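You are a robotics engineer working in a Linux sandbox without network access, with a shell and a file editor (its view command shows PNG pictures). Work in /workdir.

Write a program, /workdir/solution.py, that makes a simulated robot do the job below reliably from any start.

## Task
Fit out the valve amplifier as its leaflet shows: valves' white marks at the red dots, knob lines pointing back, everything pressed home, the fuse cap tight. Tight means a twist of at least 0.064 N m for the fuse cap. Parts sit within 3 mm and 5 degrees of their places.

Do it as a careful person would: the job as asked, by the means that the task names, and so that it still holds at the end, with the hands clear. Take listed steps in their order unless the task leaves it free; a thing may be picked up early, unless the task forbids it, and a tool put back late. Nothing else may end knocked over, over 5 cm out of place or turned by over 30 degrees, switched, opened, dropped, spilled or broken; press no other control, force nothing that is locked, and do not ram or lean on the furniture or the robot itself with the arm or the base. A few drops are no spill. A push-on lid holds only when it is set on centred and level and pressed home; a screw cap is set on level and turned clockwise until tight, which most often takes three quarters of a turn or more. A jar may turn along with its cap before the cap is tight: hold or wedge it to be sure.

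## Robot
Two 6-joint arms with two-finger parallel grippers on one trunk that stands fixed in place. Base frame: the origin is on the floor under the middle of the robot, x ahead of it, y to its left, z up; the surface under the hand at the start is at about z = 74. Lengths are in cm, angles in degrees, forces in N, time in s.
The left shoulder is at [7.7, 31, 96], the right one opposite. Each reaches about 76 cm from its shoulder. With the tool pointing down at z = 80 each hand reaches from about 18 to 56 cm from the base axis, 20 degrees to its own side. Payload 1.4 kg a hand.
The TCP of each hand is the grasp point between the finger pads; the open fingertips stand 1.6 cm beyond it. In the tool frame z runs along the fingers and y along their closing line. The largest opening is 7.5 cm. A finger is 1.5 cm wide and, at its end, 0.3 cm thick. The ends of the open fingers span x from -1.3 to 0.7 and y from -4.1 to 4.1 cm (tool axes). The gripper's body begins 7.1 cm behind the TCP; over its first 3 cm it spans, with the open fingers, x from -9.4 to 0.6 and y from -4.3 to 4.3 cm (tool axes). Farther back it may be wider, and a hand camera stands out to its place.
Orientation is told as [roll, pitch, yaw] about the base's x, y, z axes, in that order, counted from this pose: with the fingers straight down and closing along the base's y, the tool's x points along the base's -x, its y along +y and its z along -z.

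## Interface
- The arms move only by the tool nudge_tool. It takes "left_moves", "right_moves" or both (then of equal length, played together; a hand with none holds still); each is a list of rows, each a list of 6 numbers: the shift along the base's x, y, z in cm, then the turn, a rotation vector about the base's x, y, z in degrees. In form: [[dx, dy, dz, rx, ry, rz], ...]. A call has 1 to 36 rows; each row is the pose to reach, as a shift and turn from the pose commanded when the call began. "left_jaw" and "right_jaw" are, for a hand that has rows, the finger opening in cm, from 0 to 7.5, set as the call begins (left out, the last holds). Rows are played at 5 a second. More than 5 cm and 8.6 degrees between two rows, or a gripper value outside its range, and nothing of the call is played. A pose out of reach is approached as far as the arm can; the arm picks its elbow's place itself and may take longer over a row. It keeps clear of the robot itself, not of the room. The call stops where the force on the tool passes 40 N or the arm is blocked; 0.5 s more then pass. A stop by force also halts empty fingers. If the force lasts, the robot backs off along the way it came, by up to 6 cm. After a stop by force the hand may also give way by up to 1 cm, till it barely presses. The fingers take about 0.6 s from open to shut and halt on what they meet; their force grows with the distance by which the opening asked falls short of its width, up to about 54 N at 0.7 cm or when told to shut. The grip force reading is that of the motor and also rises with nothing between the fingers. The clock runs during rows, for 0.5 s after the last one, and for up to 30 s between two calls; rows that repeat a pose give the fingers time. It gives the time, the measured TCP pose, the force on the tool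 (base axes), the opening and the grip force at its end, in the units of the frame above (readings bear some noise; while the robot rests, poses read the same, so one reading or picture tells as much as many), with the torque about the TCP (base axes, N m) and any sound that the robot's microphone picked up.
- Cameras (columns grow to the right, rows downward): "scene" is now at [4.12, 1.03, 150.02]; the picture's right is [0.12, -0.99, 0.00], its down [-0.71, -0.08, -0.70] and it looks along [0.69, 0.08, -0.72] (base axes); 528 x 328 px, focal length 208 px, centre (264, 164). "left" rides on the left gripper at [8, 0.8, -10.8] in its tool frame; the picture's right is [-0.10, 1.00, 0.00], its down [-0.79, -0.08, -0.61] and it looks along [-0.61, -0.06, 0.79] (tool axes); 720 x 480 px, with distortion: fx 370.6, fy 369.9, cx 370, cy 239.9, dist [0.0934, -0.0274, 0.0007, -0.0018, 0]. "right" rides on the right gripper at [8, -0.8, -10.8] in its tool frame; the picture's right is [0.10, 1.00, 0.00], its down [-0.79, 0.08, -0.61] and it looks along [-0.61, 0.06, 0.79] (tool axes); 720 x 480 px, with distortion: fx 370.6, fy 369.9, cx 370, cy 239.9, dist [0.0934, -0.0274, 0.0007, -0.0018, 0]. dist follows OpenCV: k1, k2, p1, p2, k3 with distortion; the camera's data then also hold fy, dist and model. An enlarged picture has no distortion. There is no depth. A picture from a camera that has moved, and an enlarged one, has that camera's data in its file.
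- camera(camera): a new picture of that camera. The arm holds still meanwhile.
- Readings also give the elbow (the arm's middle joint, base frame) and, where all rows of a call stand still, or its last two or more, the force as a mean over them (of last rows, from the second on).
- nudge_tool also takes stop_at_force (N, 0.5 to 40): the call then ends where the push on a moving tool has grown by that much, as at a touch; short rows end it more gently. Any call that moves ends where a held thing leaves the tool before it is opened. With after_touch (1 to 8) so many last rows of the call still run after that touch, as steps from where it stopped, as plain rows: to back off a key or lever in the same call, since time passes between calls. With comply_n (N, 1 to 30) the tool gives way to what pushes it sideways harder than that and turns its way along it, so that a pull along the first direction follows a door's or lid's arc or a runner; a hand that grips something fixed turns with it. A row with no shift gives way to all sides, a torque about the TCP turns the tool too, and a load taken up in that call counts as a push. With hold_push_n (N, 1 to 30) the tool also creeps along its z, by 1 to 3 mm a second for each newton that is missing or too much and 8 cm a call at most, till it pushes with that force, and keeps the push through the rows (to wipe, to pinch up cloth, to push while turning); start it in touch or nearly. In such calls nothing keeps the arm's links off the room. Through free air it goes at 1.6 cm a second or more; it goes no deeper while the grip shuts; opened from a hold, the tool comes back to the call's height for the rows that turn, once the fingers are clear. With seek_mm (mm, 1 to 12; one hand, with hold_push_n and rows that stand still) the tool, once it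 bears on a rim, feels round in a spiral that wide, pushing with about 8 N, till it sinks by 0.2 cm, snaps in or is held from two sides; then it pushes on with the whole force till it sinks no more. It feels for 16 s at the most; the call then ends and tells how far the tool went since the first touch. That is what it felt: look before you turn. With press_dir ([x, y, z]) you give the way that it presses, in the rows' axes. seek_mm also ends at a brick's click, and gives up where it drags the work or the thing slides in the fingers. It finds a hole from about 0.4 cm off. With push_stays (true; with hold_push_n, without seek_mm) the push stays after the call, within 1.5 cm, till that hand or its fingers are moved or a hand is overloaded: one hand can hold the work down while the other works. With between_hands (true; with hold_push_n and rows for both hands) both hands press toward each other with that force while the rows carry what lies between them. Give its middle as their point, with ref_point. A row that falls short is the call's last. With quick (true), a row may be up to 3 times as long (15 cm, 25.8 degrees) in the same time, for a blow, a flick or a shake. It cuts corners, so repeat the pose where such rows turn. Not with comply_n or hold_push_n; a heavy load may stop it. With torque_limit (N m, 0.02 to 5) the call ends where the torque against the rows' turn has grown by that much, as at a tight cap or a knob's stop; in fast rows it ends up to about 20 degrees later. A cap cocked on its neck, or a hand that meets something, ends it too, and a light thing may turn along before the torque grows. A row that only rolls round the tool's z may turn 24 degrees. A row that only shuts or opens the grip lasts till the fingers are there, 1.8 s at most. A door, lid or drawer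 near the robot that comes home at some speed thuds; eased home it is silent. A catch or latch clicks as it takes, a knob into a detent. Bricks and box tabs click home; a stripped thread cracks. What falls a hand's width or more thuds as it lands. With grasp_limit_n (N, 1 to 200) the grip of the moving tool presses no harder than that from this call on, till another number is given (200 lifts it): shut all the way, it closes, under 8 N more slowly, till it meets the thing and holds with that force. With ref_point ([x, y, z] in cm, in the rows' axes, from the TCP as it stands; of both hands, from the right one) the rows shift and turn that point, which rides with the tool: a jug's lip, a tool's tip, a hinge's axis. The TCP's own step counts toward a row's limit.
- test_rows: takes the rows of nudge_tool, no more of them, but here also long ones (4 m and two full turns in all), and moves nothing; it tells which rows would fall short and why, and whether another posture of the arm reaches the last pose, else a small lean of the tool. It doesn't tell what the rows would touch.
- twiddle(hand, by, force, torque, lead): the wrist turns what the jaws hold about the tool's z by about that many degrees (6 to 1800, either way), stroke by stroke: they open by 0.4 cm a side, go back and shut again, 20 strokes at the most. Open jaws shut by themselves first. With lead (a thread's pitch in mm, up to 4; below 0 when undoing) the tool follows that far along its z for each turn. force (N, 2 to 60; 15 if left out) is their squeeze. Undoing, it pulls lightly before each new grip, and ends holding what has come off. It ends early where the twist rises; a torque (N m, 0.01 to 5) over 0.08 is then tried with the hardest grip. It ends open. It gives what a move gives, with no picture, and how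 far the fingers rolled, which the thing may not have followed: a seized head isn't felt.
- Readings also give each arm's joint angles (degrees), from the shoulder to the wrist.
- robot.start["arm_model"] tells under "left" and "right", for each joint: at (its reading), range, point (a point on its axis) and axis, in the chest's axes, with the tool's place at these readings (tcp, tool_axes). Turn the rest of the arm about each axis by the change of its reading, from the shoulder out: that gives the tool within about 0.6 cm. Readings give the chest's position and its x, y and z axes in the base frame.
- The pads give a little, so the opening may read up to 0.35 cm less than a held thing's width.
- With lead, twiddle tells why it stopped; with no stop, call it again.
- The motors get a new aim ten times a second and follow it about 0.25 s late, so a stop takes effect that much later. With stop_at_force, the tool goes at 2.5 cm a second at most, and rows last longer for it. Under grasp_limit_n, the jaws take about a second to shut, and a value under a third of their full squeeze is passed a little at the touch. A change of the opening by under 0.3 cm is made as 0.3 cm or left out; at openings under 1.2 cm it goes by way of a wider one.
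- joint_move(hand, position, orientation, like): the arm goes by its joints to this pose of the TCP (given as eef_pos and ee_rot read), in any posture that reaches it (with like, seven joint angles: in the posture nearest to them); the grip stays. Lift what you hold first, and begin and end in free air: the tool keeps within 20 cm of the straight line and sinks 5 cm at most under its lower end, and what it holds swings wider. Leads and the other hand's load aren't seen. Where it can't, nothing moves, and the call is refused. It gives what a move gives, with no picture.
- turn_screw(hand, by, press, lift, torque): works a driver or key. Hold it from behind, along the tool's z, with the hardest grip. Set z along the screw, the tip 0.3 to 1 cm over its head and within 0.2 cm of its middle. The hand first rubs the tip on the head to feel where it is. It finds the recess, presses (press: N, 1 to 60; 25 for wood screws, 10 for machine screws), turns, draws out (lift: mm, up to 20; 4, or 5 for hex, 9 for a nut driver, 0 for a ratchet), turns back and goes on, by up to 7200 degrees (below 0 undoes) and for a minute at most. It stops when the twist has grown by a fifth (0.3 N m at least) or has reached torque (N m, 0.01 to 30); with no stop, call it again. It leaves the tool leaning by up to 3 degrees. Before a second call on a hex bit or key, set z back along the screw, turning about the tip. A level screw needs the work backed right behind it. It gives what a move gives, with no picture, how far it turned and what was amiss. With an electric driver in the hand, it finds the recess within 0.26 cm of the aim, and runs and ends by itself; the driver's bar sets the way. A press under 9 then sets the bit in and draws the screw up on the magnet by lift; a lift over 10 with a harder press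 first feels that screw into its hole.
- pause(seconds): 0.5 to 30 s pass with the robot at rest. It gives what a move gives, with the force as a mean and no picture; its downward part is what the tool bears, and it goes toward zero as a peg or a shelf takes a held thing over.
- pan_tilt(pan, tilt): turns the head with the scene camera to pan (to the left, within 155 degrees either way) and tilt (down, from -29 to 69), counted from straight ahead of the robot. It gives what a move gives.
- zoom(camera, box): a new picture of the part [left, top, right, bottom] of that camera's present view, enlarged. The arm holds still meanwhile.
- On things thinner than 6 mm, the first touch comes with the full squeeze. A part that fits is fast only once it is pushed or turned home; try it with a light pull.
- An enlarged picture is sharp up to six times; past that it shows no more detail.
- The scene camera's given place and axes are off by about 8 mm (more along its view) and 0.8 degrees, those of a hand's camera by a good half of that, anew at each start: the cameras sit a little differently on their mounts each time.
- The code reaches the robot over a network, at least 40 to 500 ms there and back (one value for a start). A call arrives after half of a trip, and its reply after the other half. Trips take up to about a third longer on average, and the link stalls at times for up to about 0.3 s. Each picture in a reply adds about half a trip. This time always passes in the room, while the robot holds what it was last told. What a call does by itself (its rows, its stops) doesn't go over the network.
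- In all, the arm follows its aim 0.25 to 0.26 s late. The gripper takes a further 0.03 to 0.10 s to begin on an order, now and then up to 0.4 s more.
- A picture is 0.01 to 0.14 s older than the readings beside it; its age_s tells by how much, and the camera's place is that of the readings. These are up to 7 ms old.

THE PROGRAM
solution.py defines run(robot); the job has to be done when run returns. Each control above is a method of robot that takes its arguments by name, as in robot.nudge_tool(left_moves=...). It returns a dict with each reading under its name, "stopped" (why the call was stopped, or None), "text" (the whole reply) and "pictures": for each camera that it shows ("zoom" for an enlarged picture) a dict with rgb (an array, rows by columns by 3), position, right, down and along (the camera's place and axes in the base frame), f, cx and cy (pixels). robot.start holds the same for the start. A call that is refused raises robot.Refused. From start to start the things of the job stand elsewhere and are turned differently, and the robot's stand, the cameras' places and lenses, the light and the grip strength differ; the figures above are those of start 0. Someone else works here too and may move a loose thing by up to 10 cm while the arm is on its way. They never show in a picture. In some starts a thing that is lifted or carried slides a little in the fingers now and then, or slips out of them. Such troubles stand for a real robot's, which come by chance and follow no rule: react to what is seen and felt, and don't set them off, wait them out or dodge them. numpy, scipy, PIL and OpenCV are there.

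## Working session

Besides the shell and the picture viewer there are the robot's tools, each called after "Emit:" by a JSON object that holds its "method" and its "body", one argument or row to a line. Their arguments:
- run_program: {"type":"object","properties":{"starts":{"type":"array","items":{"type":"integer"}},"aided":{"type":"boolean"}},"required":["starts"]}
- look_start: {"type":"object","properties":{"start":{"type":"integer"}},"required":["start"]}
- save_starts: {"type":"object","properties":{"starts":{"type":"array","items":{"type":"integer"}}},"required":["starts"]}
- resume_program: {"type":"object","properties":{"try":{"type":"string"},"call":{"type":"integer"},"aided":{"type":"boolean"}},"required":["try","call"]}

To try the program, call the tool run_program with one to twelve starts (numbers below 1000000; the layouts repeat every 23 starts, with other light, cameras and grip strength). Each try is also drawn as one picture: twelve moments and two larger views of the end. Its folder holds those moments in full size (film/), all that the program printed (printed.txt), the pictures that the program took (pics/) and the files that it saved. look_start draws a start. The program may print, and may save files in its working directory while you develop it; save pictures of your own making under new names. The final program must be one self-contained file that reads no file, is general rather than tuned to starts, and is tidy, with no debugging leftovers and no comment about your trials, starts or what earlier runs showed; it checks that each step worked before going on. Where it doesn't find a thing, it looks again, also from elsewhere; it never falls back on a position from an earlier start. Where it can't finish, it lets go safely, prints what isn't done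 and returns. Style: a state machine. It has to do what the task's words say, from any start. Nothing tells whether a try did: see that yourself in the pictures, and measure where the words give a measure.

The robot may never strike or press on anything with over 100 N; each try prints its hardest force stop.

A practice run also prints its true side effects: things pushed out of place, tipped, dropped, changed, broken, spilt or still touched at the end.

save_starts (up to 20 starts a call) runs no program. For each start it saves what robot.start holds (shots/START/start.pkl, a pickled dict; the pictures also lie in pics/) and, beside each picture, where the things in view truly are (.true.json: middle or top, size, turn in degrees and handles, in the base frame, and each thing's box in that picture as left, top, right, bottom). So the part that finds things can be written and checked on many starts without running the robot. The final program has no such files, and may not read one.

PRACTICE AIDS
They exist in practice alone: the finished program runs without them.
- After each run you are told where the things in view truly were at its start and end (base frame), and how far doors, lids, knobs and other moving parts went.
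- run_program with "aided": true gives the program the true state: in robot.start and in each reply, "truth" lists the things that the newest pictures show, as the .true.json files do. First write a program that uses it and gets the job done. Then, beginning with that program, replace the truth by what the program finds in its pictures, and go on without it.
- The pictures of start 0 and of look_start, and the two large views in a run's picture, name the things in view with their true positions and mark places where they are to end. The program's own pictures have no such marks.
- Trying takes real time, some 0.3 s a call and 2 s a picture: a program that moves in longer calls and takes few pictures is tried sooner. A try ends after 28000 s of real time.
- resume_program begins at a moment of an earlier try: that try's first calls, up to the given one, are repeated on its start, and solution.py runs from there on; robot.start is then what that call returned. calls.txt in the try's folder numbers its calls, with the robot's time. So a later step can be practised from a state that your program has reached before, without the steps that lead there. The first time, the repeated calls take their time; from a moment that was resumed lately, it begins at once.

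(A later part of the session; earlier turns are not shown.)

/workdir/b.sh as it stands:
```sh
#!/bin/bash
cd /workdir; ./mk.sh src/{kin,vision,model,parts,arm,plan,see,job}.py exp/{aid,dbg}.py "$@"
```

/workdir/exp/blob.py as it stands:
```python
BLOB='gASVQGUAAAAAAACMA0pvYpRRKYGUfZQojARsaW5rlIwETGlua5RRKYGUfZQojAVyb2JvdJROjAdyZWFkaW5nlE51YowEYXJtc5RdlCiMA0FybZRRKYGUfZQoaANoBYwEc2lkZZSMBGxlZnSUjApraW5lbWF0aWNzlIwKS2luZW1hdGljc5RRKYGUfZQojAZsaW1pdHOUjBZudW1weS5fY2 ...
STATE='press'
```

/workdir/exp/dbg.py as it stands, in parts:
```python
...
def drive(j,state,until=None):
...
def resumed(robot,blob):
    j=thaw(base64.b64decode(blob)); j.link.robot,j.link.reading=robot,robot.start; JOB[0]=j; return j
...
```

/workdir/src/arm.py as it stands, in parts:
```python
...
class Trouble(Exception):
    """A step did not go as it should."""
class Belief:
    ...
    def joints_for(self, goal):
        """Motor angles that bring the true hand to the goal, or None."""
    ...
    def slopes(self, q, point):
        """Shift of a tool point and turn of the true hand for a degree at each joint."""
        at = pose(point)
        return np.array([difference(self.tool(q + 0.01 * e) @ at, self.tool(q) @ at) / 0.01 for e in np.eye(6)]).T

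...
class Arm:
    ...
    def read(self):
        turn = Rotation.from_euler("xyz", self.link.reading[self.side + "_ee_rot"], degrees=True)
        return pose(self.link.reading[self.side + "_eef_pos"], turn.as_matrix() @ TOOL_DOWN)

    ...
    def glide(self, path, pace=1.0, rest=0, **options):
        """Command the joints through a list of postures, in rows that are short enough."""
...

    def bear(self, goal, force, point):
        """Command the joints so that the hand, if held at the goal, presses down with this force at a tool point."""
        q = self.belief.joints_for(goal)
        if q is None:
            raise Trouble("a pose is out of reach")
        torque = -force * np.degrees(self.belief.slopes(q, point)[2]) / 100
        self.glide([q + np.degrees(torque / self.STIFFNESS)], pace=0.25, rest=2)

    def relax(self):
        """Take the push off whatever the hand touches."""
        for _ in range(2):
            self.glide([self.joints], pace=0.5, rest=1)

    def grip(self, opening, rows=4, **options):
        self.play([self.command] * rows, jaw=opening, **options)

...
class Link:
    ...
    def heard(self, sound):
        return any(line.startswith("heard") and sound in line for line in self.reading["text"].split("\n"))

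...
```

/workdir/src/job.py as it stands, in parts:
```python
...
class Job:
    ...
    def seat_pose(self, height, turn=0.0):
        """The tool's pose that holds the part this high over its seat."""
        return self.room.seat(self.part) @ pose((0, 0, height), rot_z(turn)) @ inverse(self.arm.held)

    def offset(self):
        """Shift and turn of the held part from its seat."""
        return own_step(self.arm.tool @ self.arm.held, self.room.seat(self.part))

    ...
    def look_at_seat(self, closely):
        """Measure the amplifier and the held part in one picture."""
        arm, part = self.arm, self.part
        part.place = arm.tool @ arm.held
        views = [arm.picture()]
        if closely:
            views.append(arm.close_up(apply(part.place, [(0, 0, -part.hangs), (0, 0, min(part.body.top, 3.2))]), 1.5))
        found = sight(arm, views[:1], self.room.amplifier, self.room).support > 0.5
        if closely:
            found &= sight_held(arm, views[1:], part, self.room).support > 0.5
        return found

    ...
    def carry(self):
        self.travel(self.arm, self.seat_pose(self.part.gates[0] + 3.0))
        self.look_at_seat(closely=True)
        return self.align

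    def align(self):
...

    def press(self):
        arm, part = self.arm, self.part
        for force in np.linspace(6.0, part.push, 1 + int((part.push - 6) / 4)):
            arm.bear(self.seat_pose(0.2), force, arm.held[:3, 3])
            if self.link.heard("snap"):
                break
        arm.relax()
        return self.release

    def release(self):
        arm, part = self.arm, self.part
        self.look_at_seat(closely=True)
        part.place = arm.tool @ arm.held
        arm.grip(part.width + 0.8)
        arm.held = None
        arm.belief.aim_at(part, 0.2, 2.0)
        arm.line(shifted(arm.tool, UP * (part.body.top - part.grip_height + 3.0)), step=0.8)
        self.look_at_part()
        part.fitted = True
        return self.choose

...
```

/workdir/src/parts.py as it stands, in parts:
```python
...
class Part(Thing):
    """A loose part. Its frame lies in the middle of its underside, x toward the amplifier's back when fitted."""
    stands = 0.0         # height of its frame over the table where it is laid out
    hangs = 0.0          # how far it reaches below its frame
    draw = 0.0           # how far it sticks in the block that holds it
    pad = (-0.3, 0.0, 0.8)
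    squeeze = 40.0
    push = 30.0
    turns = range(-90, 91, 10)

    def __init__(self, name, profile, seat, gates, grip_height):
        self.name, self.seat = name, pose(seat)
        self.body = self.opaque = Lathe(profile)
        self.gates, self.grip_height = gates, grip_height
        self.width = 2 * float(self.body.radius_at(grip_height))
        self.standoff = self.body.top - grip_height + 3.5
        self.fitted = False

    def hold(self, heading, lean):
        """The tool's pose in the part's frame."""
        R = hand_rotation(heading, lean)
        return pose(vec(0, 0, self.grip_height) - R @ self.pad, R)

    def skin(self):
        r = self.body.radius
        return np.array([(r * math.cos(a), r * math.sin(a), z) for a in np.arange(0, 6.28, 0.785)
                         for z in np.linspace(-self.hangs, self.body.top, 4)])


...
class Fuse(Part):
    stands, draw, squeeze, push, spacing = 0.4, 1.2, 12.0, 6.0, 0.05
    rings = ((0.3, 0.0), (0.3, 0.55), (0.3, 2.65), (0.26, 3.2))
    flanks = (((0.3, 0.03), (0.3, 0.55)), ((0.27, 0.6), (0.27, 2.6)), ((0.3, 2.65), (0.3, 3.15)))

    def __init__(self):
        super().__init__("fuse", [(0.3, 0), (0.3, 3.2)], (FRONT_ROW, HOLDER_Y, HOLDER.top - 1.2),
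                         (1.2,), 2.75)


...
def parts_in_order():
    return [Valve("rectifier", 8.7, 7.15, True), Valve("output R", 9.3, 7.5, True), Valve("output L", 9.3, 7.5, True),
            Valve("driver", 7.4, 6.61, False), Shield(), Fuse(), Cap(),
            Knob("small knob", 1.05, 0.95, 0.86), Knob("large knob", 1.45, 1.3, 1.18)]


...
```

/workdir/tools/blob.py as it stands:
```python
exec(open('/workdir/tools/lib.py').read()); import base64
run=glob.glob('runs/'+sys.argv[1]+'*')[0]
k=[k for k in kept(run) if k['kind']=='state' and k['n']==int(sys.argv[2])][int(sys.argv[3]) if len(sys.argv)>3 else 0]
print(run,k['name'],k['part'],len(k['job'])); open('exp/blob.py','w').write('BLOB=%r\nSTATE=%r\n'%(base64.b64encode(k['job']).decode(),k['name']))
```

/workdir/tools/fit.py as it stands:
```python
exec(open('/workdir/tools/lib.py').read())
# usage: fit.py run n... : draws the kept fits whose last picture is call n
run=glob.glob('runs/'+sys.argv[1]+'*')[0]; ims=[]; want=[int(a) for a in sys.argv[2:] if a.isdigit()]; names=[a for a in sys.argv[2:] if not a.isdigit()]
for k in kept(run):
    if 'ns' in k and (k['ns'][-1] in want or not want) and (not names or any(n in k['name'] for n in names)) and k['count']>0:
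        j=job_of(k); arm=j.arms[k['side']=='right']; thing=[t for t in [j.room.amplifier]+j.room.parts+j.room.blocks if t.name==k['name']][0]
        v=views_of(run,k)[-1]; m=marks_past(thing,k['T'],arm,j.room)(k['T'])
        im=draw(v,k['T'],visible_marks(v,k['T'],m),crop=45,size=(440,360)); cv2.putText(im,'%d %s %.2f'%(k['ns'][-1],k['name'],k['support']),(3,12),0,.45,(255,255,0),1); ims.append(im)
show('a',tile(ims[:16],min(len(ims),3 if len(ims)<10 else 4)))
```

```bash
cd /workdir && ls runs && tail -n 45 runs/017_start0/log.txt | cut -c1-260; for r in runs/018* runs/020*; do echo $r; cut -c1-240 $r/log.txt | tail -n 32; done
```

```text
001_start0
004_start0
005_start0
006_start0
007_start0
008_start0
009_start0
010_start0
011_start0
012_start0
013_start10
013_start2
013_start21
013_start31
014_start0
015_start0
016_start0
017_start0
018_start0
019_start0
020_start0
  #95 sight output L 0.74/331 dtool=[-0.03  0.02  0.01  0.1   0.1   0.06] at=[ 51.66 -24.41  76.  ] -32 d=[ 0.07  0.01 -0.    0.16] T(51.8, -24.1, 79.9)/-32/0  1.2s
   #96 nudge6 t=161 p=[ 51.43 -24.42  81.32] tr=[-0.3   0.86 -0.79  0.06 -0.39 -0.13] Fz=1 Mz=-0.07 o=5.11/0.1 T(51.8, -24.1, 79.9)/-32/0 
   #97 nudge1 t=162 p=[ 51.75 -24.4   81.51] tr=[-0.23  0.67 -0.44 -0.2   0.22  0.13] Fz=0 Mz=0.01 o=5.11/0.0 T(51.8, -24.1, 79.9)/-32/0 
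  #98 sight output L 0.73/335 dtool=[ 0.01 -0.01  0.02  0.04  0.01  0.01] at=[ 51.63 -24.37  76.  ] -32 d=[-0.03  0.05 -0.    0.08] T(51.8, -24.1, 79.9)/-32/0  1.0s
   #99 nudge1 t=165 p=[ 51.67 -24.43  81.43] tr=[-0.13  0.44 -0.27  0.19 -0.28  0.19] Fz=-0 Mz=-0.05 o=5.11/0.0 T(51.8, -24.1, 79.9)/-32/0 
[99] grasp output L t=165 cpu=28 
   #100 nudge8 t=168 p=[ 51.69 -24.38  81.46] tr=[-0.17  0.51 -0.37  0.38 -0.26  0.17] Fz=1 Mz=0.0 o=3.71/32.3 T(51.8, -24.1, 80.0)/-32/1 
[100] lift output L t=168 cpu=28 
   #101 nudge9 t=171 off=[ -2.35 -29.22  -2.83  -0.01   0.3  -32.17] tr=[-0.07 -0.97 -0.71  0.63 -0.11  0.2 ] Fz=-2 Mz=0.0 o=3.71/32.7 T(51.6, -24.2, 82.0)/-32/1 
   #102 nudge3 t=172 off=[ -2.44 -29.11  -0.19  -0.07   0.39 -32.15] tr=[ 0.12 -0.86 -0.68  0.31  0.39  0.11] Fz=-2 Mz=0.02 o=3.71/32.5 T(51.5, -24.2, 84.6)/-32/1 
[102] carry output L t=172 cpu=28 
   #103 nudge15 t=177 off=[-0.18  0.05  4.83  0.15 -0.27 -0.1 ] tr=[-0.21  0.79 -0.59 -0.01 -0.24 -0.24] Fz=-2 Mz=0.0 o=3.71/32.7 T(53.5, 5.0, 89.6)/0/1 
  #104 sight amplifier 0.73/15 dtool=[-0.11  0.13 -0.06  0.03  0.19  0.32]  off=[-0.31  0.18  4.77  0.19 -0.08  0.21] 0.6s
  #105 held output L 0.82/257 dtool=[0. 0. 0. 0. 0. 0.] dheld=[ 0.04  0.04  0.05  0.35 -1.59 -0.33] off=[-0.26  0.21  4.82  0.54 -1.67 -0.12] 0.2s
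[105] align output L t=177 cpu=31 
   #106 nudge5 t=181 off=[-0.07 -0.01  1.75 -0.18  0.08  0.31] tr=[-0.23  0.79 -0.88  0.35 -0.21  0.06] Fz=-1 Mz=-0.04 o=3.71/32.1 T(53.9, 4.8, 86.5)/1/2 
   #107 nudge1 t=182 off=[ 0.03  0.03  2.07 -0.18 -0.02  0.11] tr=[-0.2   0.39 -0.44  0.13  0.1   0.31] Fz=1 Mz=-0.01 o=3.71/32.3 T(54.0, 4.8, 86.8)/0/2 
  #108 sight amplifier 0.66/83 dtool=[ 0.03  0.06 -0.11 -0.12 -0.15  0.02]  off=[ 0.08  0.08  1.96 -0.3  -0.18  0.13] 0.5s
  #109 held output L 0.88/258 dtool=[0. 0. 0. 0. 0. 0.] dheld=[-0.1   0.01  0.05  0.06  1.15  0.53] off=[-0.03  0.09  2.02 -0.24  0.97  0.66] 0.2s
[109] insert output L t=182 cpu=31 
   #110 nudge4 t=186 off=[-0.12  0.13  1.29  0.14  0.49  0.49] tr=[ 0.23 -0.89  1.05 -1.15  0.95  0.43] Fz=0 Mz=0.01 o=3.71/32.6 T(53.9, 4.7, 86.0)/0/1 
   #111 nudge6 t=188 off=[-0.19  0.1   0.99  0.15  0.29  0.48] tr=[-0.05  1.58  0.66  1.56 -0.29  0.19] Fz=5 Mz=0.06 o=3.71/32.0 T(53.9, 4.7, 85.8)/0/1 
   #112 nudge5 t=190 off=[-0.19  0.03  0.86  0.14  0.49  0.47] tr=[ 0.06  2.69  1.42  3.38 -0.92  0.2 ] Fz=7 Mz=0.0 o=3.71/32.2 T(53.9, 4.7, 85.8)/0/1 
  #113 height 1.01 read 0.86 at 6.0 N T(53.9, 4.7, 85.8)/0/1
[113] press output L t=190 cpu=32 
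   #114 nudge3 t=193 off=[-0.21  0.04  0.49  0.22  0.39  0.44] tr=[ 0.03  2.96  1.38  3.23 -0.96  0.15] Fz=7 Mz=0.04 o=3.71/32.2 T(53.9, 4.7, 85.4)/0/1 
   #115 nudge6 t=195 off=[-0.25  0.03  0.26  0.21  0.59  0.54] tr=[ 0.07  4.44  2.25  5.85 -1.83  0.19] Fz=12 Mz=0.0 o=3.71/32.9 T(53.9, 4.7, 85.4)/0/1 
   #116 nudge6 t=197 off=[-0.5  -0.01  0.03 -0.1   1.07  0.65] tr=[-0.03  5.9   3.33  7.82 -2.81  0.16] Fz=14 Mz=0.04 o=3.71/32.8 T(53.9, 4.7, 85.3)/0/1 
   #117 nudge6 t=199 off=[-0.06  0.08  0.47  0.04 -0.22  0.33] tr=[-0.11  7.86  4.12 11.32 -4.7   0.3 ] Fz=17 Mz=-0.02 o=3.71/32.7 T(53.9, 4.7, 85.3)/0/1 stopped in row 6 (right hand): the arm was blocked; the commanded pose is now the measured one
Traceback (most recent call last):
  File "solution.py", line 1491, in drive
    state=state()
  File "solution.py", line 1385, in press
    arm.bear(self.seat_pose(0.2), force, arm.held[:3, 3])
    ~~~~~~~~^^^^^^^^^^^^^^^^^^^^^^^^^^^^^^^^^^^^^^^^^^^^^
  File "solution.py", line 908, in bear
    self.glide([q + np.degrees(torque / self.STIFFNESS)], pace=0.25, rest=2)
    ~~~~~~~~~~^^^^^^^^^^^^^^^^^^^^^^^^^^^^^^^^^^^^^^^^^^^^^^^^^^^^^^^^^^^^^^
  File "solution.py", line 859, in glide
    self.play(poses, **options)
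    ~~~~~~~~~^^^^^^^^^^^^^^^^^^
  File "solution.py", line 843, in play
    raise Trouble(f"the {self.side} arm stopped: {stopped}")
<run_path>.Trouble: the right arm stopped: stopped in row 6 (right hand): the arm was blocked; the commanded pose is now the measured one

runs/018_start0
plain
   #1 nudge7 t=193 off=[-0.29  0.02  0.26  0.13  0.79  0.47] tr=[ 0.07  4.27  2.69  5.34 -1.82  0.09] Fz=10 Mz=-0.03 o=3.71/32.5 T(53.9, 4.7, 85.4)/0/1 
   #2 nudge5 t=195 off=[-0.5  -0.05  0.01 -0.03  1.08  0.52] tr=[ 0.01  5.99  3.14  7.93 -2.81  0.04] Fz=13 Mz=0.09 o=3.71/32.4 T(53.9, 4.7, 85.3)/0/1 
      14.0 [] [-4.97 -3.34 -8.68 -9.4  14.42  1.3 ]
   #3 nudge3 t=196 off=[-0.53 -0.05 -0.04 -0.19  1.27  0.58] tr=[-0.    6.33  4.01  8.4  -3.17  0.08] Fz=16 Mz=0.03 o=3.71/32.4 T(53.9, 4.7, 85.3)/0/1 
      15.5 [] [ -5.61  -3.79  -9.44 -10.24  15.91   1.37]
   #4 nudge3 t=198 off=[-0.13  0.05  0.08  0.02  0.08  0.23] tr=[-0.09  7.11  3.76 10.82 -4.34  0.1 ] Fz=1 Mz=-0.03 o=3.71/32.3 T(53.9, 4.7, 84.9)/0/1 stopped in row 3 (right hand): the arm was blocked; the commanded pose is now the measure
the right arm stopped: stopped in row 3 (right hand): the arm was blocked; the commanded pose is now the measured one
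   #5 nudge2 t=199 off=[-0.13  0.06  0.09  0.02  0.08  0.23] tr=[-0.01 -0.02  0.05 -0.04 -0.   -0.01] Fz=1 Mz=0.02 o=3.71/31.9 T(53.9, 4.7, 84.9)/0/1 
   #6 nudge2 t=201 off=[-0.13  0.06  0.08  0.02  0.08  0.23] tr=[ 0.   -0.   -0.01  0.02  0.    0.  ] Fz=1 Mz=-0.02 o=3.71/32.0 T(53.9, 4.7, 84.9)/0/1 
hold
   #7 nudge11 t=204 off=[-0.37  0.08 -0.27 -0.32  1.06  0.55] tr=[-0.09  3.42  3.23  5.16 -1.99  0.12] Fz=10 Mz=0.0 o=3.71/32.6 T(53.9, 4.7, 84.9)/0/1 
   #8 nudge5 t=206 off=[-0.53 -0.02 -0.47 -0.71  1.64  0.5 ] tr=[-0.08  4.58  5.    6.6  -3.    0.03] Fz=16 Mz=0.05 o=3.71/32.0 T(53.9, 4.7, 84.9)/0/1 
      14.0 ['stops so far: 1'] [-5.   -3.43 -8.2  -8.71 13.87  1.28]
   #9 nudge3 t=207 off=[-0.61 -0.02 -0.51 -0.73  1.84  0.6 ] tr=[-0.09  5.16  5.43  7.34 -3.24  0.03] Fz=16 Mz=0.01 o=3.71/31.7 T(53.9, 4.7, 84.9)/0/1 
      15.5 ['stops so far: 1'] [-5.59 -3.87 -8.97 -9.69 15.35  1.33]
   #10 nudge3 t=209 off=[-0.15  0.07  0.06 -0.48  0.25  0.24] tr=[-0.21  6.51  4.99  9.77 -4.62  0.17] Fz=3 Mz=-0.03 o=3.71/32.4 T(53.8, 4.7, 84.9)/0/1 stopped in row 3 (right hand): the arm was blocked; the commanded pose is now the measur
the right arm stopped: stopped in row 3 (right hand): the arm was blocked; the commanded pose is now the measured one
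   #11 nudge2 t=210 off=[-0.14  0.06  0.08 -0.48  0.25  0.14] tr=[ 0.   -0.04  0.12 -0.13 -0.06 -0.09] Fz=1 Mz=0.0 o=3.71/32.5 T(53.8, 4.7, 84.9)/0/1 
   #12 nudge2 t=212 off=[-0.14  0.07  0.08 -0.41  0.25  0.21] tr=[ 0.02  0.08 -0.15  0.14  0.1   0.05] Fz=3 Mz=-0.01 o=3.71/32.1 T(53.8, 4.7, 84.9)/0/1 
quick
   #13 nudge10 t=214 off=[-0.37  0.03 -0.27 -0.17  0.97  0.48] tr=[-0.04  3.72  2.62  5.61 -1.95  0.07] Fz=11 Mz=-0.01 o=3.71/32.0 T(53.8, 4.7, 84.9)/0/0 
   #14 nudge5 t=216 off=[-0.58 -0.06 -0.48 -0.49  1.55  0.51] tr=[-0.05  5.05  4.04  7.28 -2.89 -0.01] Fz=14 Mz=0.01 o=3.71/32.2 T(53.8, 4.7, 84.9)/0/0 
      14.0 ['stops so far: 2'] [-4.94 -3.38 -8.19 -8.93 13.96  1.3 ]
   #15 nudge3 t=218 off=[-0.62 -0.09 -0.54 -0.57  1.65  0.54] tr=[-0.05  5.65  4.36  8.17 -3.26  0.02] Fz=16 Mz=0.04 o=3.71/32.4 T(53.8, 4.7, 84.9)/0/0 
      15.5 ['stops so far: 2'] [-5.56 -3.78 -8.94 -9.84 15.54  1.4 ]
   #16 nudge3 t=220 off=[-0.21  0.02  0.05 -0.28  0.36  0.15] tr=[-0.13  6.78  4.49  9.97 -4.44  0.01] Fz=1 Mz=-0.01 o=3.71/32.1 T(53.8, 4.7, 84.9)/0/0 stopped in row 3 (right hand): the arm was blocked; the commanded pose is now the measur
the right arm stopped: stopped in row 3 (right hand): the arm was blocked; the commanded pose is now the measured one
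   #17 nudge2 t=221 off=[-0.2   0.03  0.07 -0.21  0.36  0.22] tr=[ 0.02  0.04 -0.04  0.07  0.1   0.05] Fz=1 Mz=-0.03 o=3.71/32.2 T(53.8, 4.7, 84.9)/0/0 
   #18 nudge2 t=222 off=[-0.2   0.03  0.07 -0.21  0.36  0.22] tr=[ 0. -0.  0. -0.  0.  0.] Fz=0 Mz=0.0 o=3.71/32.6 T(53.8, 4.7, 84.9)/0/0 
runs/020_start0
steps
   #1 nudge7 t=193 off=[-0.28  0.01  0.25  0.13  0.79  0.47] tr=[ 0.09  4.27  2.67  5.36 -1.81  0.1 ] Fz=10 Mz=0.03 o=3.71/33.1 T(53.9, 4.7, 85.4)/0/1 
   #2 nudge4 t=194 off=[-0.43  0.02  0.05  0.12  0.89  0.56] tr=[-0.    6.04  3.02  8.25 -2.8   0.07] Fz=16 Mz=0.06 o=3.71/32.9 T(53.9, 4.7, 85.3)/0/1 
      14 [-5.02 -3.4  -8.72 -9.56 14.61  1.26] [ 0.9  0.9 16. ]
   #3 nudge4 t=197 off=[-0.1   0.05  0.49 -0.04 -0.03  0.36] tr=[-0.09  7.77  4.44 10.89 -4.62  0.3 ] Fz=3 Mz=-0.03 o=3.71/32.6 T(53.9, 4.7, 85.3)/0/1 stopped in row 4 (right hand): the arm was blocked; the commanded pose is now the measure
the right arm stopped: stopped in row 4 (right hand): the arm was blocked; the commanded pose is now the measured one
   #4 nudge2 t=198 off=[-0.09  0.06  0.52  0.03 -0.02  0.33] tr=[ 0.02  0.02  0.03 -0.03  0.04 -0.05] Fz=1 Mz=-0.04 o=3.71/32.4 T(53.9, 4.7, 85.3)/0/1 
   #5 nudge2 t=199 off=[-0.09  0.06  0.52  0.03 -0.02  0.33] tr=[-0.  0.  0. -0.  0. -0.] Fz=0 Mz=-0.03 o=3.71/32.7 T(53.9, 4.7, 85.3)/0/1 
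fast
   #6 nudge11 t=202 off=[-0.29  0.04  0.11 -0.08  0.67  0.56] tr=[-0.03  4.11  2.61  5.59 -2.01  0.23] Fz=10 Mz=0.02 o=3.71/32.6 T(53.9, 4.7, 85.3)/0/1 
   #7 nudge2 t=204 off=[-0.49 -0.05 -0.07 -0.32  1.16  0.55] tr=[-0.04  5.59  3.76  7.49 -2.97  0.12] Fz=14 Mz=0.02 o=3.71/32.8 T(53.9, 4.7, 85.3)/0/1 
      14 [-4.99 -3.37 -8.6  -9.11 14.34  1.25] [-3.7 -3.4 13.7]
   #8 nudge2 t=206 off=[-0.07  0.03  0.05 -0.55  0.14  0.27] tr=[-0.16  6.88  5.24 10.53 -4.93  0.32] Fz=2 Mz=-0.02 o=3.71/32.0 T(53.9, 4.7, 84.9)/0/1 stopped in row 2 (right hand): the arm was blocked; the commanded pose is now the measure
the right arm stopped: stopped in row 2 (right hand): the arm was blocked; the commanded pose is now the measured one
   #9 nudge2 t=207 off=[-0.06  0.04  0.07 -0.47  0.15  0.34] tr=[ 0.03  0.06 -0.08  0.09  0.11  0.06] Fz=1 Mz=-0.02 o=3.71/31.8 T(53.9, 4.7, 84.9)/0/1 
   #10 nudge2 t=208 off=[-0.07  0.04  0.07 -0.47  0.15  0.34] tr=[-0.01  0.02 -0.04  0.02 -0.   -0.01] Fz=1 Mz=0.02 o=3.71/31.7 T(53.9, 4.7, 84.9)/0/1 
one
   #11 nudge10 t=211 off=[-0.33  0.02 -0.29 -0.31  0.96  0.65] tr=[-0.02  3.6   2.79  5.59 -1.94  0.31] Fz=10 Mz=0.01 o=3.71/32.1 T(53.9, 4.7, 84.9)/0/1 
   #12 nudge9 t=214 off=[-0.17  0.01 -0.04 -0.4   0.05  0.4 ] tr=[-0.19 12.28  7.07 18.81 -7.98  0.41] Fz=2 Mz=0.02 o=3.71/32.4 T(53.8, 4.7, 84.9)/0/0 stopped in row 9 (right hand): the arm was blocked; the commanded pose is now the measure
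the right arm stopped: stopped in row 9 (right hand): the arm was blocked; the commanded pose is now the measured one
   #13 nudge2 t=215 off=[-0.19  0.03 -0.01 -0.33  0.16  0.37] tr=[ 0.01 -0.03  0.18 -0.23  0.08 -0.09] Fz=1 Mz=-0.07 o=3.71/32.0 T(53.8, 4.7, 84.9)/0/0 
   #14 nudge2 t=216 off=[-0.19  0.04 -0.01 -0.41  0.25  0.41] tr=[-0.   -0.18  0.38 -0.32  0.02  0.02] Fz=2 Mz=-0.06 o=3.71/32.9 T(53.8, 4.7, 84.9)/0/0 
```

```bash
cd /workdir && python3 - <<'E'
import re
s=open('src/arm.py').read()
s=s.replace('''    def bear(self, goal, force, point):
        """Command the joints so that the hand, if held at the goal, presses down with this force at a tool point."""
        q = self.belief.joints_for(goal)
        if q is None:
            raise Trouble("a pose is out of reach")
        torque = -force * np.degrees(self.belief.slopes(q, point)[2]) / 100
        self.glide([q + np.degrees(torque / self.STIFFNESS)], pace=0.25, rest=2)
''','''    def bearing(self, goal, force, point):
        """Joint commands with which the hand, if held at the goal, presses down with this force at a tool point."""
        q = self.belief.joints_for(goal)
        if q is None:
            raise Trouble("a pose is out of reach")
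        torque = -force * np.degrees(self.belief.slopes(q, point)[2]) / 100
        return q + np.degrees(torque / self.STIFFNESS)

    def bear(self, goal, force, point, pace=0.25):
        """Press down. A firm push counts as a blocked arm at its end, which only takes the push off again."""
        try:
            self.glide([self.bearing(goal, force, point)], pace=pace, rest=2)
        except Trouble:
            if "blocked" not in (self.link.reading["stopped"] or ""):
                raise
''')
open('src/arm.py','w').write(s)
s=open('src/job.py').read()
a=s.index('    def press(self):'); b=s.index('    def release(self):')
s=s[:a]+'''    def press(self):
        arm, part = self.arm, self.part
        for force in part.pushes:
            arm.bear(self.seat_pose(0.2), force, arm.held[:3, 3], pace=0.4)
            snapped = self.link.heard("snap")
            arm.relax()
            if self.look_at_seat(closely=True) and self.offset()[2] < (0.35 if snapped else 0.2):
                return self.release
        raise Trouble("the part does not go home")

'''+s[b:]
s=s.replace('''        self.look_at_seat(closely=True)
        part.place = arm.tool @ arm.held
        arm.grip(part.width + 0.8)''','''        part.place = arm.tool @ arm.held
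        arm.grip(part.width + 0.8)''')
open('src/job.py','w').write(s)
s=open('src/parts.py').read()
s=s.replace("    push = 30.0\n","    pushes = (23.0, 28.0, 33.0)\n")
s=s.replace("stands, draw, squeeze, push, spacing = 0.4, 1.2, 12.0, 6.0, 0.05","stands, draw, squeeze, pushes, spacing = 0.4, 1.2, 12.0, (4.0, 8.0), 0.05")
open('src/parts.py','w').write(s)
E
cat > exp/r.py <<'E'
def run(robot):
    j=resumed(robot,BLOB)
    fresh=parts_in_order()
    for p,f in zip(j.room.parts,fresh):
        keep_={k:getattr(p,k) for k in ('place','fitted')}; p.__dict__.clear(); p.__dict__.update(f.__dict__); p.__dict__.update(keep_)
    drive(j,getattr(j,STATE),UNTIL)
E
cat > exp/u.py <<'E'
UNTIL=lambda j,s:s.__name__=='insert' and j.part.name=='fuse cap'
E
python3 tools/blob.py 017 113 && ./b.sh exp/blob.py exp/u.py exp/r.py
```

```text
runs/017_start0 press output L 25931
```

Emit:
{"method": "resume_program", "body": {
  "try": "017_start0",
  "call": 113,
  "aided": true
}}

```text
start 0: the program ran to its end; ended at 496 s after 210 calls; force stops 0; side effects: amp fuse is still touched; picture: runs/021_start0/film.png
truly, at the start (base frame, cm): small driver valve middle [44.7, -25.1, 79.0], turned -37.0 degrees; black output valve middle [43.7, -18.0, 79.9], turned -52.0 degrees; black output valve middle [51.8, -24.2, 79.9], turned -122.0 degrees; red rectifier valve middle [50.8, -17.0, 79.6], turned -102.0 degrees; valve shield middle [62.6, 26.3, 78.8], turned -112.0 degrees; fuse cap middle [41.5, 24.3, 75.1], turned -111.0 degrees; large knob middle [36.9, 15.9, 74.9], turned -51.0 degrees; small knob middle [57.2, -35.2, 74.9], turned -96.0 degrees; black key middle [48.2, 34.0, 75.3], turned -89.0 degrees; white high c key middle [50.7, 44.4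, 74.8], turned -91.0 degrees; white d key middle [50.7, 49.8, 74.8], turned -92.0 degrees; white f key middle [50.7, 39.0, 74.8], turned -91.0 degrees; white a key middle [50.7, 55.2, 74.8], turned -92.0 degrees; black key middle [60.0, 34.0, 75.3], turned -88.0 degrees; fuse block middle [54.7, 24.8, 74.8], turned -90.0 degrees; valve block middle [47.8, -21.1, 75.0], turned -82.0 degrees
truly, at the end (base frame, cm): glass fuse middle [49.0, -7.2, 82.2], turned -106.0 degrees; black output valve middle [53.8, -1.1, 84.9], turned -90.0 degrees; black output valve middle [53.8, 4.7, 84.9], turned -90.0 degrees; red rectifier valve middle [53.8, -6.9, 84.6], turned -90.0 degrees; large knob middle [36.9, 15.9, 74.9], turned -51.0 degrees; small knob middle [57.2, -35.2, 74.9], turned -96.0 degrees; valve amplifier middle [54.0, 2.0, 79.7], turned -90.0 degrees; valve block middle [47.5, -21.2, 75.0], turned -83.0 degrees; amplifier leaflet middle [82.8, 3.6, 87.3], turned -77.0 degrees
Traceback (most recent call last):
  File "solution.py", line 1499, in drive
    state=state()
  File "solution.py", line 1398, in press
    raise Trouble("the part does not go home")
<run_path>.Trouble: the part does not go home
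```

```bash
cd /workdir && grep -v "^   #" runs/021_start0/log.txt | cut -c1-230
```

```text
[0] press output L t=190 cpu=0 
  #4 sight amplifier 0.78/67 dtool=[ 0.1  -0.07  0.02  0.   -0.18 -0.18]  off=[-0.12  0.02  0.02  0.08  0.2   0.12] 0.1s
  #5 held output L 0.93/223 dtool=[0. 0. 0. 0. 0. 0.] dheld=[ 0.1  -0.02  0.05 -0.23 -1.12 -0.52] off=[-0.03 -0.    0.08 -0.15 -0.92 -0.41] 0.2s
[5] release output L t=197 cpu=1 
  #8 sight output L 0.74/227 dtool=[-0.03 -0.   -0.05 -0.06  0.08  0.03] at=[53.78  4.78 80.98] -0 d=[ 0.01 -0.02  0.    0.02] T(53.8, 4.7, 84.9)/0/1  0.9s
[8] choose output L t=203 cpu=2 
[8] approach driver t=203 cpu=2 
  #10 sight amplifier 0.52/227 dtool=[ 0.06 -0.07 -0.01 -0.1   0.33 -0.19]   1.2s
  #10 sight driver 0.83/304 dtool=[ 0.    0.01 -0.02 -0.01  0.    0.02] at=[ 44.45 -25.13  76.01] 52 d=[-0.25 -0.03  0.01 -0.53]   0.3s
[10] reach driver t=210 cpu=5 ('right', 55, 10, 10, 4.8)
  #15 sight amplifier 0.48/167 dtool=[-0.  0.  0.  0. -0.  0.]   1.0s
  #15 sight driver 0.82/304 dtool=[ 0.01 -0.05 -0.01 -0.16  0.   -0.06] at=[ 44.45 -25.13  76.01] 53 d=[ 0.    0.01 -0.    0.22] T(44.6, -25.1, 79.0)/53/0  0.2s
  #21 sight amplifier 0.52/108 dtool=[ 0.03 -0.04  0.02 -0.02  0.14 -0.2 ]   0.9s
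  #21 sight driver 0.77/313 dtool=[-0.03 -0.03 -0.03 -0.01  0.05 -0.04] at=[ 44.47 -25.07  76.01] 53 d=[ 0.03  0.07  0.   -0.02] T(44.6, -25.1, 79.0)/53/0  0.2s
[22] grasp driver t=228 cpu=7 
[23] lift driver t=231 cpu=7 
[25] carry driver t=236 cpu=7 
  #28 held driver 0.84/261 dtool=[0. 0. 0. 0. 0. 0.] dheld=[ 0.03  0.05  0.03  0.74 -0.58 -0.76] off=[-0.78 -0.32  3.91 -0.03  0.84 -0.63] 0.2s
[28] align driver t=242 cpu=10 
  #33 sight amplifier 0.48/42 dtool=[-0.  0. -0. -0.  0.  0.]  off=[-0.06 -0.03  1.65  0.11  0.58  0.05] 0.6s
  #34 held driver 0.85/260 dtool=[0. 0. 0. 0. 0. 0.] dheld=[ 0.02  0.   -0.   -0.21  0.    0.05] off=[-0.04 -0.03  1.65 -0.1   0.58  0.11] 0.2s
  #38 sight amplifier 0.50/42 dtool=[-0.  0. -0. -0.  0.  0.]  off=[-0.38 -0.17  1.7  -0.6   1.06  0.72] 0.6s
  #41 sight amplifier 0.67/38 dtool=[-0.05 -0.05 -0.17 -0.33  0.1   0.01]  off=[-0.11 -0.11  1.79 -0.35  0.18 -0.05] 0.6s
[41] insert driver t=257 cpu=12 
  #45 height 0.68 read 0.42 at 6.0 N T(53.9, 10.8, 84.5)/0/2
[45] press driver t=264 cpu=13 
  #49 sight amplifier 0.69/29 dtool=[ 0.07  0.03  0.03  0.14 -0.1  -0.03]  off=[-0.19 -0.    0.01 -0.41  0.63  0.33] 0.4s
  #50 held driver 0.86/221 dtool=[0. 0. 0. 0. 0. 0.] dheld=[ 0.1   0.02  0.05  0.25 -1.09 -0.14] off=[-0.09  0.02  0.06 -0.16 -0.46  0.2 ] 0.2s
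[50] release driver t=271 cpu=13 
  #53 sight driver 0.75/275 dtool=[-0.09 -0.03 -0.13 -0.19  0.2   0.04] at=[53.83 10.95 80.96] 1 d=[0.12 0.03 0.   0.71] T(53.8, 10.8, 83.9)/0/0  1.0s
[53] choose driver t=277 cpu=14 
[53] approach shield t=277 cpu=14 
  #56 sight amplifier 0.88/263 dtool=[-0.43  0.11 -0.08 -2.05  1.21  1.9 ]   1.6s
  #58 sight amplifier 0.95/248 dtool=[-0.2  -0.13 -0.11 -0.08  0.07 -0.18]   1.0s
  #60 sight shield 0.88/172 dtool=[ 0.09 -0.    0.11 -0.   -0.22  0.  ] at=[62.27 26.31 74.  ] -22 d=[-0.33  0.01 -0.    0.02] T(62.6, 26.3, 78.8)/-22/0  0.9s
[60] reach shield t=300 cpu=20 ('left', 35, 15, -10, 1.5)
  #63 sight shield 0.86/193 dtool=[ 0.01  0.08  0.03  0.07 -0.09  0.05] at=[62.3  26.18 74.  ] -21 d=[ 0.02 -0.13 -0.    0.55] T(62.6, 26.3, 78.8)/-22/0  0.1s
  #66 sight shield 0.87/196 dtool=[-0.    0.04  0.03  0.03 -0.03  0.02] at=[62.35 26.13 74.  ] -22 d=[ 0.05 -0.05 -0.   -0.16] T(62.6, 26.3, 78.8)/-22/0  0.1s
[66] grasp shield t=308 cpu=21 
[67] lift shield t=312 cpu=21 
[69] carry shield t=316 cpu=21 
  #72 held shield 0.94/78 dtool=[0. 0. 0. 0. 0. 0.] dheld=[ 0.12 -0.05  0.24 -0.3   0.09 -0.  ] off=[ 0.16  0.01 11.49 -0.06  0.68 -0.19] 0.1s
[72] align shield t=318 cpu=21 
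  #78 held shield 0.93/70 dtool=[0. 0. 0. 0. 0. 0.] dheld=[-0.01  0.    0.01  0.02  0.12  0.  ] off=[-0.02  0.08  9.56  0.2   0.04 -0.01] 0.1s
[86] align shield t=332 cpu=22 
  #91 sight amplifier 0.77/30 dtool=[-0.05 -0.03 -0.01 -0.08  0.13 -0.24]  off=[-0.11 -0.01  2.19 -0.09  0.33 -0.13] 0.1s
  #92 held shield 0.99/70 dtool=[0. 0. 0. 0. 0. 0.] dheld=[ 0.01 -0.   -0.   -0.03 -0.17 -0.  ] off=[-0.11 -0.01  2.18 -0.12  0.16 -0.13] 0.1s
  #96 sight amplifier 0.83/27 dtool=[ 0.03  0.03  0.02 -0.   -0.01  0.08]  off=[ 0.    0.06  2.25  0.08 -0.1   0.03] 0.1s
[96] insert shield t=344 cpu=22 
  #100 height 1.81 read 1.80 at 6.0 N T(54.2, 10.7, 85.7)/-26/1
[102] align shield t=354 cpu=23 
  #107 sight amplifier 0.76/29 dtool=[ 0.02  0.06 -0.    0.06 -0.01  0.08]  off=[-0.02  0.13  2.48  0.2   0.19  0.21] 0.1s
  #108 held shield 0.98/67 dtool=[0. 0. 0. 0. 0. 0.] dheld=[-0.24  0.05  0.    0.4   1.76  0.  ] off=[-0.26  0.18  2.48  0.6   1.95  0.22] 0.1s
  #112 sight amplifier 0.81/28 dtool=[ 0.03  0.09  0.    0.04 -0.02  0.14]  off=[-0.04  0.04  2.46  0.07  0.09 -0.07] 0.1s
[112] insert shield t=363 cpu=23 
  #116 height 0.35 read 0.32 at 6.0 N T(53.8, 10.8, 84.1)/-26/0
[116] press shield t=369 cpu=23 
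  #120 sight amplifier 0.68/37 dtool=[-0.01 -0.05  0.04 -0.06  0.01 -0.13]  off=[-0.28  0.04  0.34 -0.11  0.33 -0.13] 0.5s
  #121 held shield 0.97/72 dtool=[0. 0. 0. 0. 0. 0.] dheld=[ 0.02  0.    0.01  0.04 -0.05 -0.  ] off=[-0.26  0.04  0.35 -0.07  0.28 -0.13] 0.1s
[121] release shield t=377 cpu=24 
  #124 sight shield 0.91/144 dtool=[ 0.07 -0.07  0.15 -0.17 -0.24 -0.03] at=[53.54 10.99 79.54] -0 d=[-0.    0.05 -0.01  0.01] T(53.8, 10.8, 84.0)/-26/0  0.1s
[124] choose shield t=383 cpu=24 
[124] approach fuse t=383 cpu=24 
  #126 sight fuse 0.73/138 dtool=[ 0.03 -0.05  0.04 -0.18 -0.03  0.  ] at=[54.52 24.79 74.4 ] -0 d=[-0.18 -0.01 -0.   -0.01] T(54.7, 24.8, 76.0)/0/0  0.9s
[126] reach fuse t=388 cpu=27 ('left', 30, -15, -30, 1.5)
  #130 sight fuse 0.76/136 dtool=[-0.   -0.03 -0.01 -0.2   0.03  0.03] at=[54.45 24.67 74.4 ] -0 d=[-0.07 -0.12  0.   -0.01] T(54.7, 24.8, 76.0)/0/0  0.6s
  #133 sight fuse 0.85/136 dtool=[-0.   -0.01  0.01 -0.12 -0.01  0.02] at=[54.52 24.57 74.4 ] 0 d=[ 0.07 -0.1  -0.    0.05] T(54.7, 24.8, 76.0)/0/0  0.1s
[133] grasp fuse t=397 cpu=28 
[134] lift fuse t=401 cpu=28 
[136] carry fuse t=406 cpu=28 
  #138 sight amplifier 0.84/122 dtool=[-0.07  0.21 -0.31  0.75  0.07 -0.03]  off=[-0.    0.35  4.21  0.16 -0.39 -0.19] 0.8s
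  #139 held fuse 0.87/138 dtool=[0. 0. 0. 0. 0. 0.] dheld=[ 0.01 -0.04  0.08 -1.01 -1.39  0.04] off=[ 0.01  0.31  4.29 -0.85 -1.77 -0.15] 0.1s
[139] align fuse t=412 cpu=31 
  #143 sight amplifier 0.83/132 dtool=[ 0.01  0.06 -0.1   0.02  0.01  0.28]  off=[-0.01  0.13  1.65  0.27  0.23  0.38] 0.1s
  #144 held fuse 0.93/159 dtool=[0. 0. 0. 0. 0. 0.] dheld=[-0.17  0.12  0.02 -1.52 -1.69 -0.06] off=[-0.18  0.25  1.68 -1.25 -1.46  0.32] 0.1s
  #147 sight amplifier 0.84/126 dtool=[ 0.06  0.04  0.02  0.06 -0.18  0.09]  off=[ 0.    0.07  1.98  0.08 -0.31 -0.01] 0.1s
[147] insert fuse t=421 cpu=32 
  #151 height 1.61 read 1.57 at 6.0 N T(48.6, -6.9, 83.0)/-15/4
[153] align fuse t=431 cpu=32 
  #158 sight amplifier 0.82/131 dtool=[-0.07  0.01 -0.09  0.04  0.13 -0.  ]  off=[-0.17  0.1   1.69  0.05  0.22 -0.15] 0.1s
  #159 held fuse 0.88/168 dtool=[0. 0. 0. 0. 0. 0.] dheld=[-0.08  0.05  0.08 -0.04 -0.24 -0.  ] off=[-0.25  0.15  1.77  0.02 -0.02 -0.15] 0.1s
  #162 sight amplifier 0.85/126 dtool=[-0.02 -0.02 -0.01  0.02 -0.05 -0.06]  off=[-0.04 -0.06  1.84 -0.5  -0.57 -0.21] 0.1s
[162] insert fuse t=439 cpu=32 
  #166 height 1.60 read 1.47 at 6.0 N T(48.8, -7.1, 83.0)/-16/10
[168] align fuse t=448 cpu=32 
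  #173 sight amplifier 0.86/126 dtool=[-0.05 -0.   -0.04  0.06  0.04 -0.03]  off=[ 0.03 -0.18  1.78 -0.41 -0.09 -0.13] 0.1s
  #174 held fuse 0.88/176 dtool=[0. 0. 0. 0. 0. 0.] dheld=[-0.17  0.09  0.05  1.15  2.34 -0.02] off=[-0.14 -0.09  1.82  0.75  2.25 -0.16] 0.1s
  #178 sight amplifier 0.85/123 dtool=[ 0.07  0.11 -0.06  0.16 -0.1   0.16]  off=[ 0.14  0.09  1.66 -0.15 -0.35  0.23] 0.1s
  #182 sight amplifier 0.84/122 dtool=[-0.05 -0.06  0.01 -0.1   0.06 -0.06]  off=[-0.01 -0.08  1.66 -0.6   0.16 -0.32] 0.1s
[182] insert fuse t=461 cpu=33 
  #186 height 1.51 read 1.43 at 6.0 N T(48.8, -7.0, 83.0)/-16/10
[188] align fuse t=470 cpu=33 
  #193 sight amplifier 0.87/119 dtool=[ 0.01  0.13 -0.07  0.24  0.04  0.02]  off=[ 0.1  -0.02  1.81  0.02 -0.17  0.08] 0.1s
  #194 held fuse 0.84/185 dtool=[0. 0. 0. 0. 0. 0.] dheld=[-0.2   0.14  0.16  0.78  1.52 -0.11] off=[-0.1   0.12  1.97  0.8   1.35 -0.02] 0.1s
  #196 sight amplifier 0.84/117 dtool=[ 0.02 -0.01 -0.02  0.03 -0.09 -0.03]  off=[ 0.08  0.02  1.77 -0.13  0.17  0.02] 0.1s
[196] insert fuse t=477 cpu=33 
  #200 height 0.82 read 0.69 at 6.0 N T(49.0, -7.1, 82.1)/-16/8
[200] press fuse t=483 cpu=34 
  #204 sight amplifier 0.86/122 dtool=[-0.03 -0.06  0.02 -0.13  0.02 -0.03]  off=[ 0.27 -0.25  0.84 -0.74 -0.48 -0.13] 0.1s
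  #205 held fuse 0.76/152 dtool=[0. 0. 0. 0. 0. 0.] dheld=[-0.04  0.   -0.04  0.93  2.28  0.01] off=[ 0.23 -0.25  0.8   0.19  1.8  -0.12] 0.1s
  #209 sight amplifier 0.86/118 dtool=[-0.06 -0.02 -0.02  0.11 -0.03 -0.18]  off=[ 0.41 -0.31  0.76 -0.79 -0.31 -0.28] 0.1s
  #210 held fuse 0.80/143 dtool=[0. 0. 0. 0. 0. 0.] dheld=[-0.04 -0.02  0.07 -0.7   0.6  -0.02] off=[ 0.37 -0.32  0.83 -1.49  0.29 -0.31] 0.1s
Traceback (most recent call last):
  File "solution.py", line 1499, in drive
    state=state()
  File "solution.py", line 1398, in press
    raise Trouble("the part does not go home")
<run_path>.Trouble: the part does not go home
```

View /workdir/runs/021_start0/film.png

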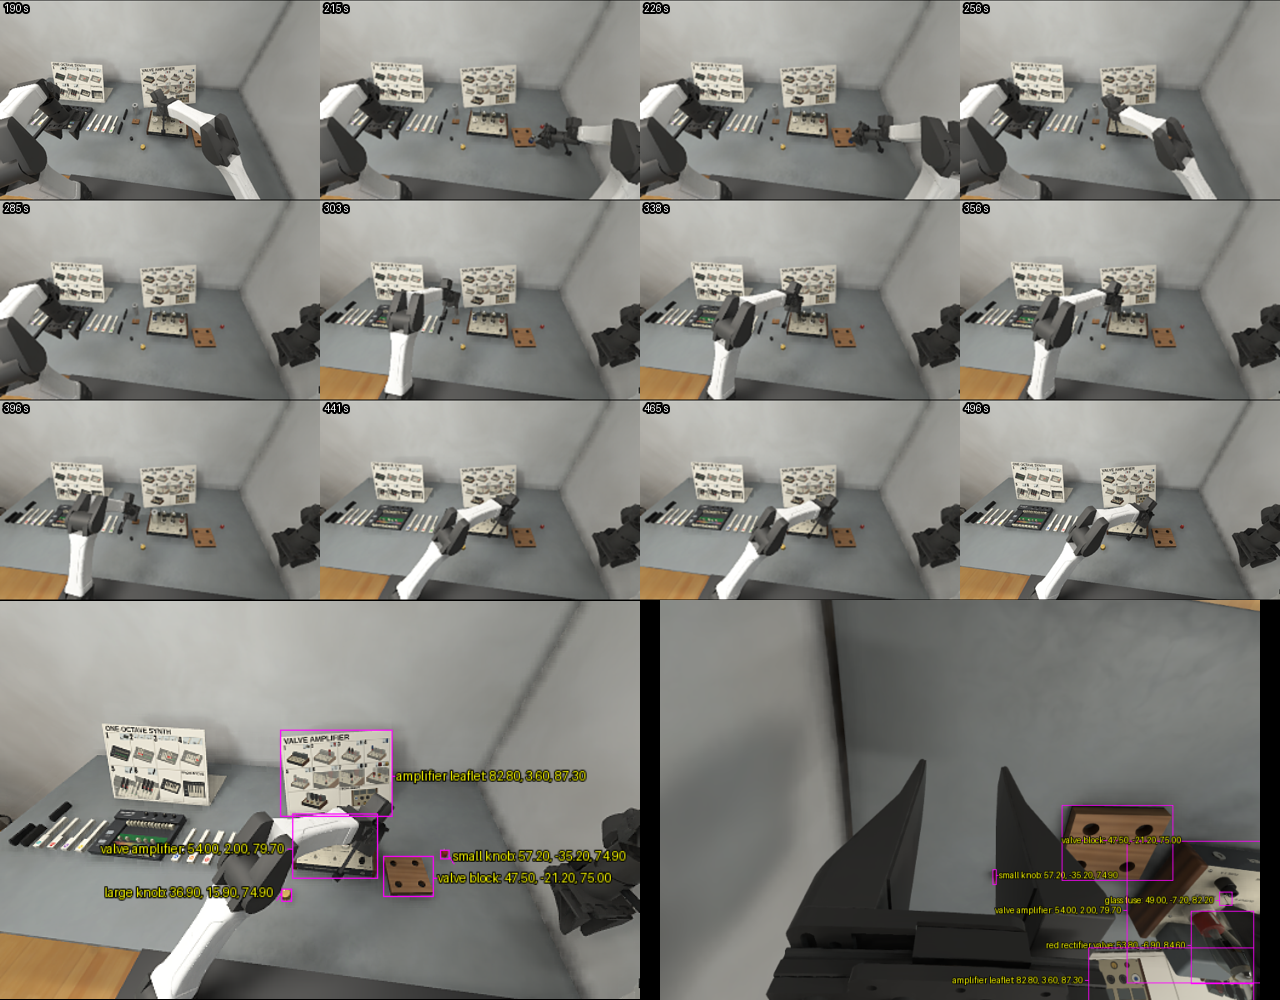

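```bash
cd /workdir && python3 tools/fit.py 021 126 130 133 138 139 143 144 147 159 && sed -n '/grasp fuse/,/#152/p' runs/021_start0/log.txt | cut -c1-220
```

```text
Traceback (most recent call last):
  File "/workdir/tools/fit.py", line 7, in <module>
    v=views_of(run,k)[-1]; m=marks_past(thing,k['T'],arm,j.room)(k['T'])
      ~~~~~~~~^^^^^^^
  File "<string>", line 32, in views_of
KeyError: 126
```

View /workdir/view/a.png

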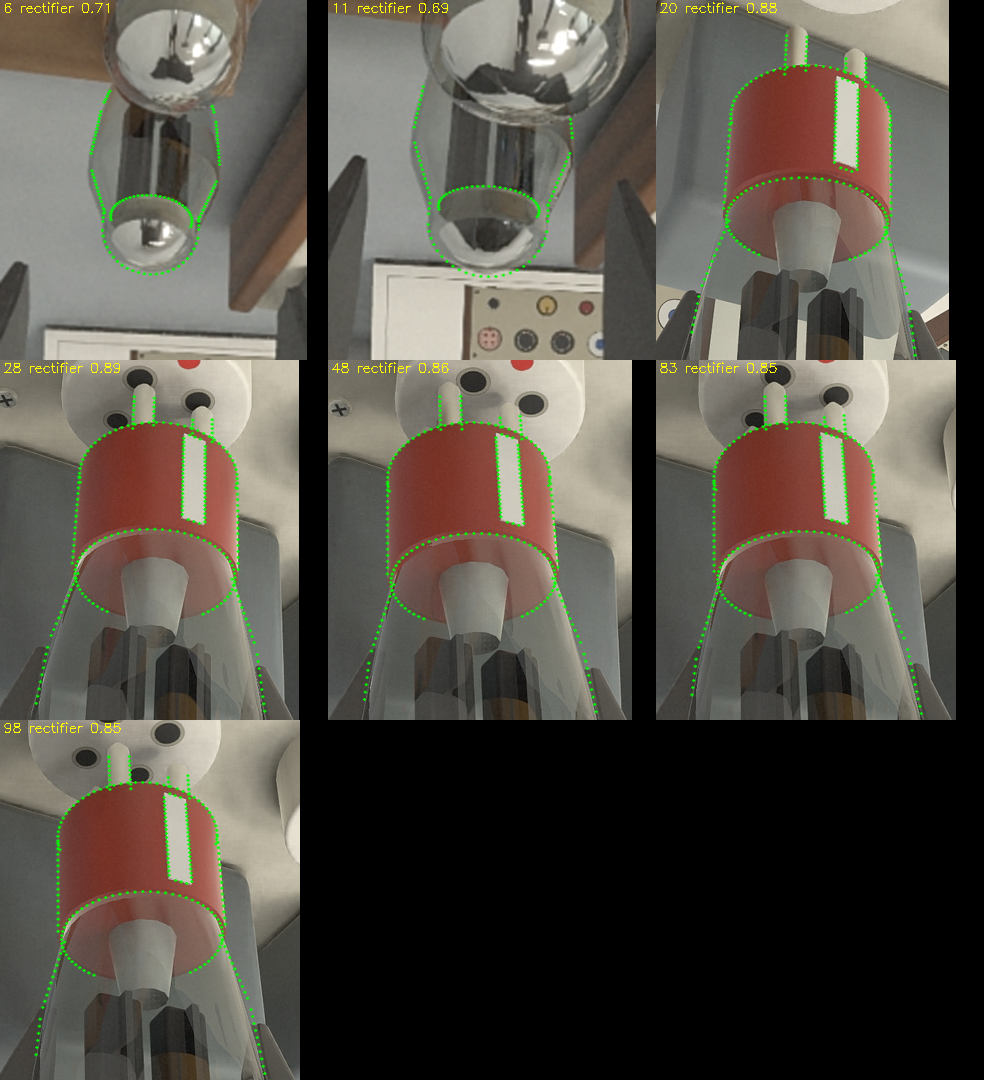

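```bash
cd /workdir && sed -n '108,122p' runs/021_start0/calls.txt | cut -c1-120; ls runs/021_start0/pics | head -12; ls runs/021_start0/pics | wc -l; grep -c -E "camera|zoom" runs/021_start0/calls.txt;  head -3 runs/021_start0/calls.txt | cut -c1-200
```

```text
108 182.8 s camera
109 183.4 s zoom
110 186.0 s nudge_tool
111 188.1 s nudge_tool
112 190.0 s nudge_tool
113 190.3 s camera
114 194.3 s nudge_tool
115 195.6 s nudge_tool
116 196.9 s nudge_tool
117 197.2 s camera
118 197.8 s zoom
119 200.1 s nudge_tool
120 202.8 s nudge_tool
121 203.1 s camera
122 210.1 s nudge_tool
140_right.json
140_right.png
144_right.json
144_right.png
145_zoom.json
145_zoom.png
149_right.json
149_right.png
151_right.json
151_right.png
157_right.json
157_right.png
130
99
1 6.0 s nudge_tool
2 6.4 s camera
3 9.9 s nudge_tool
```

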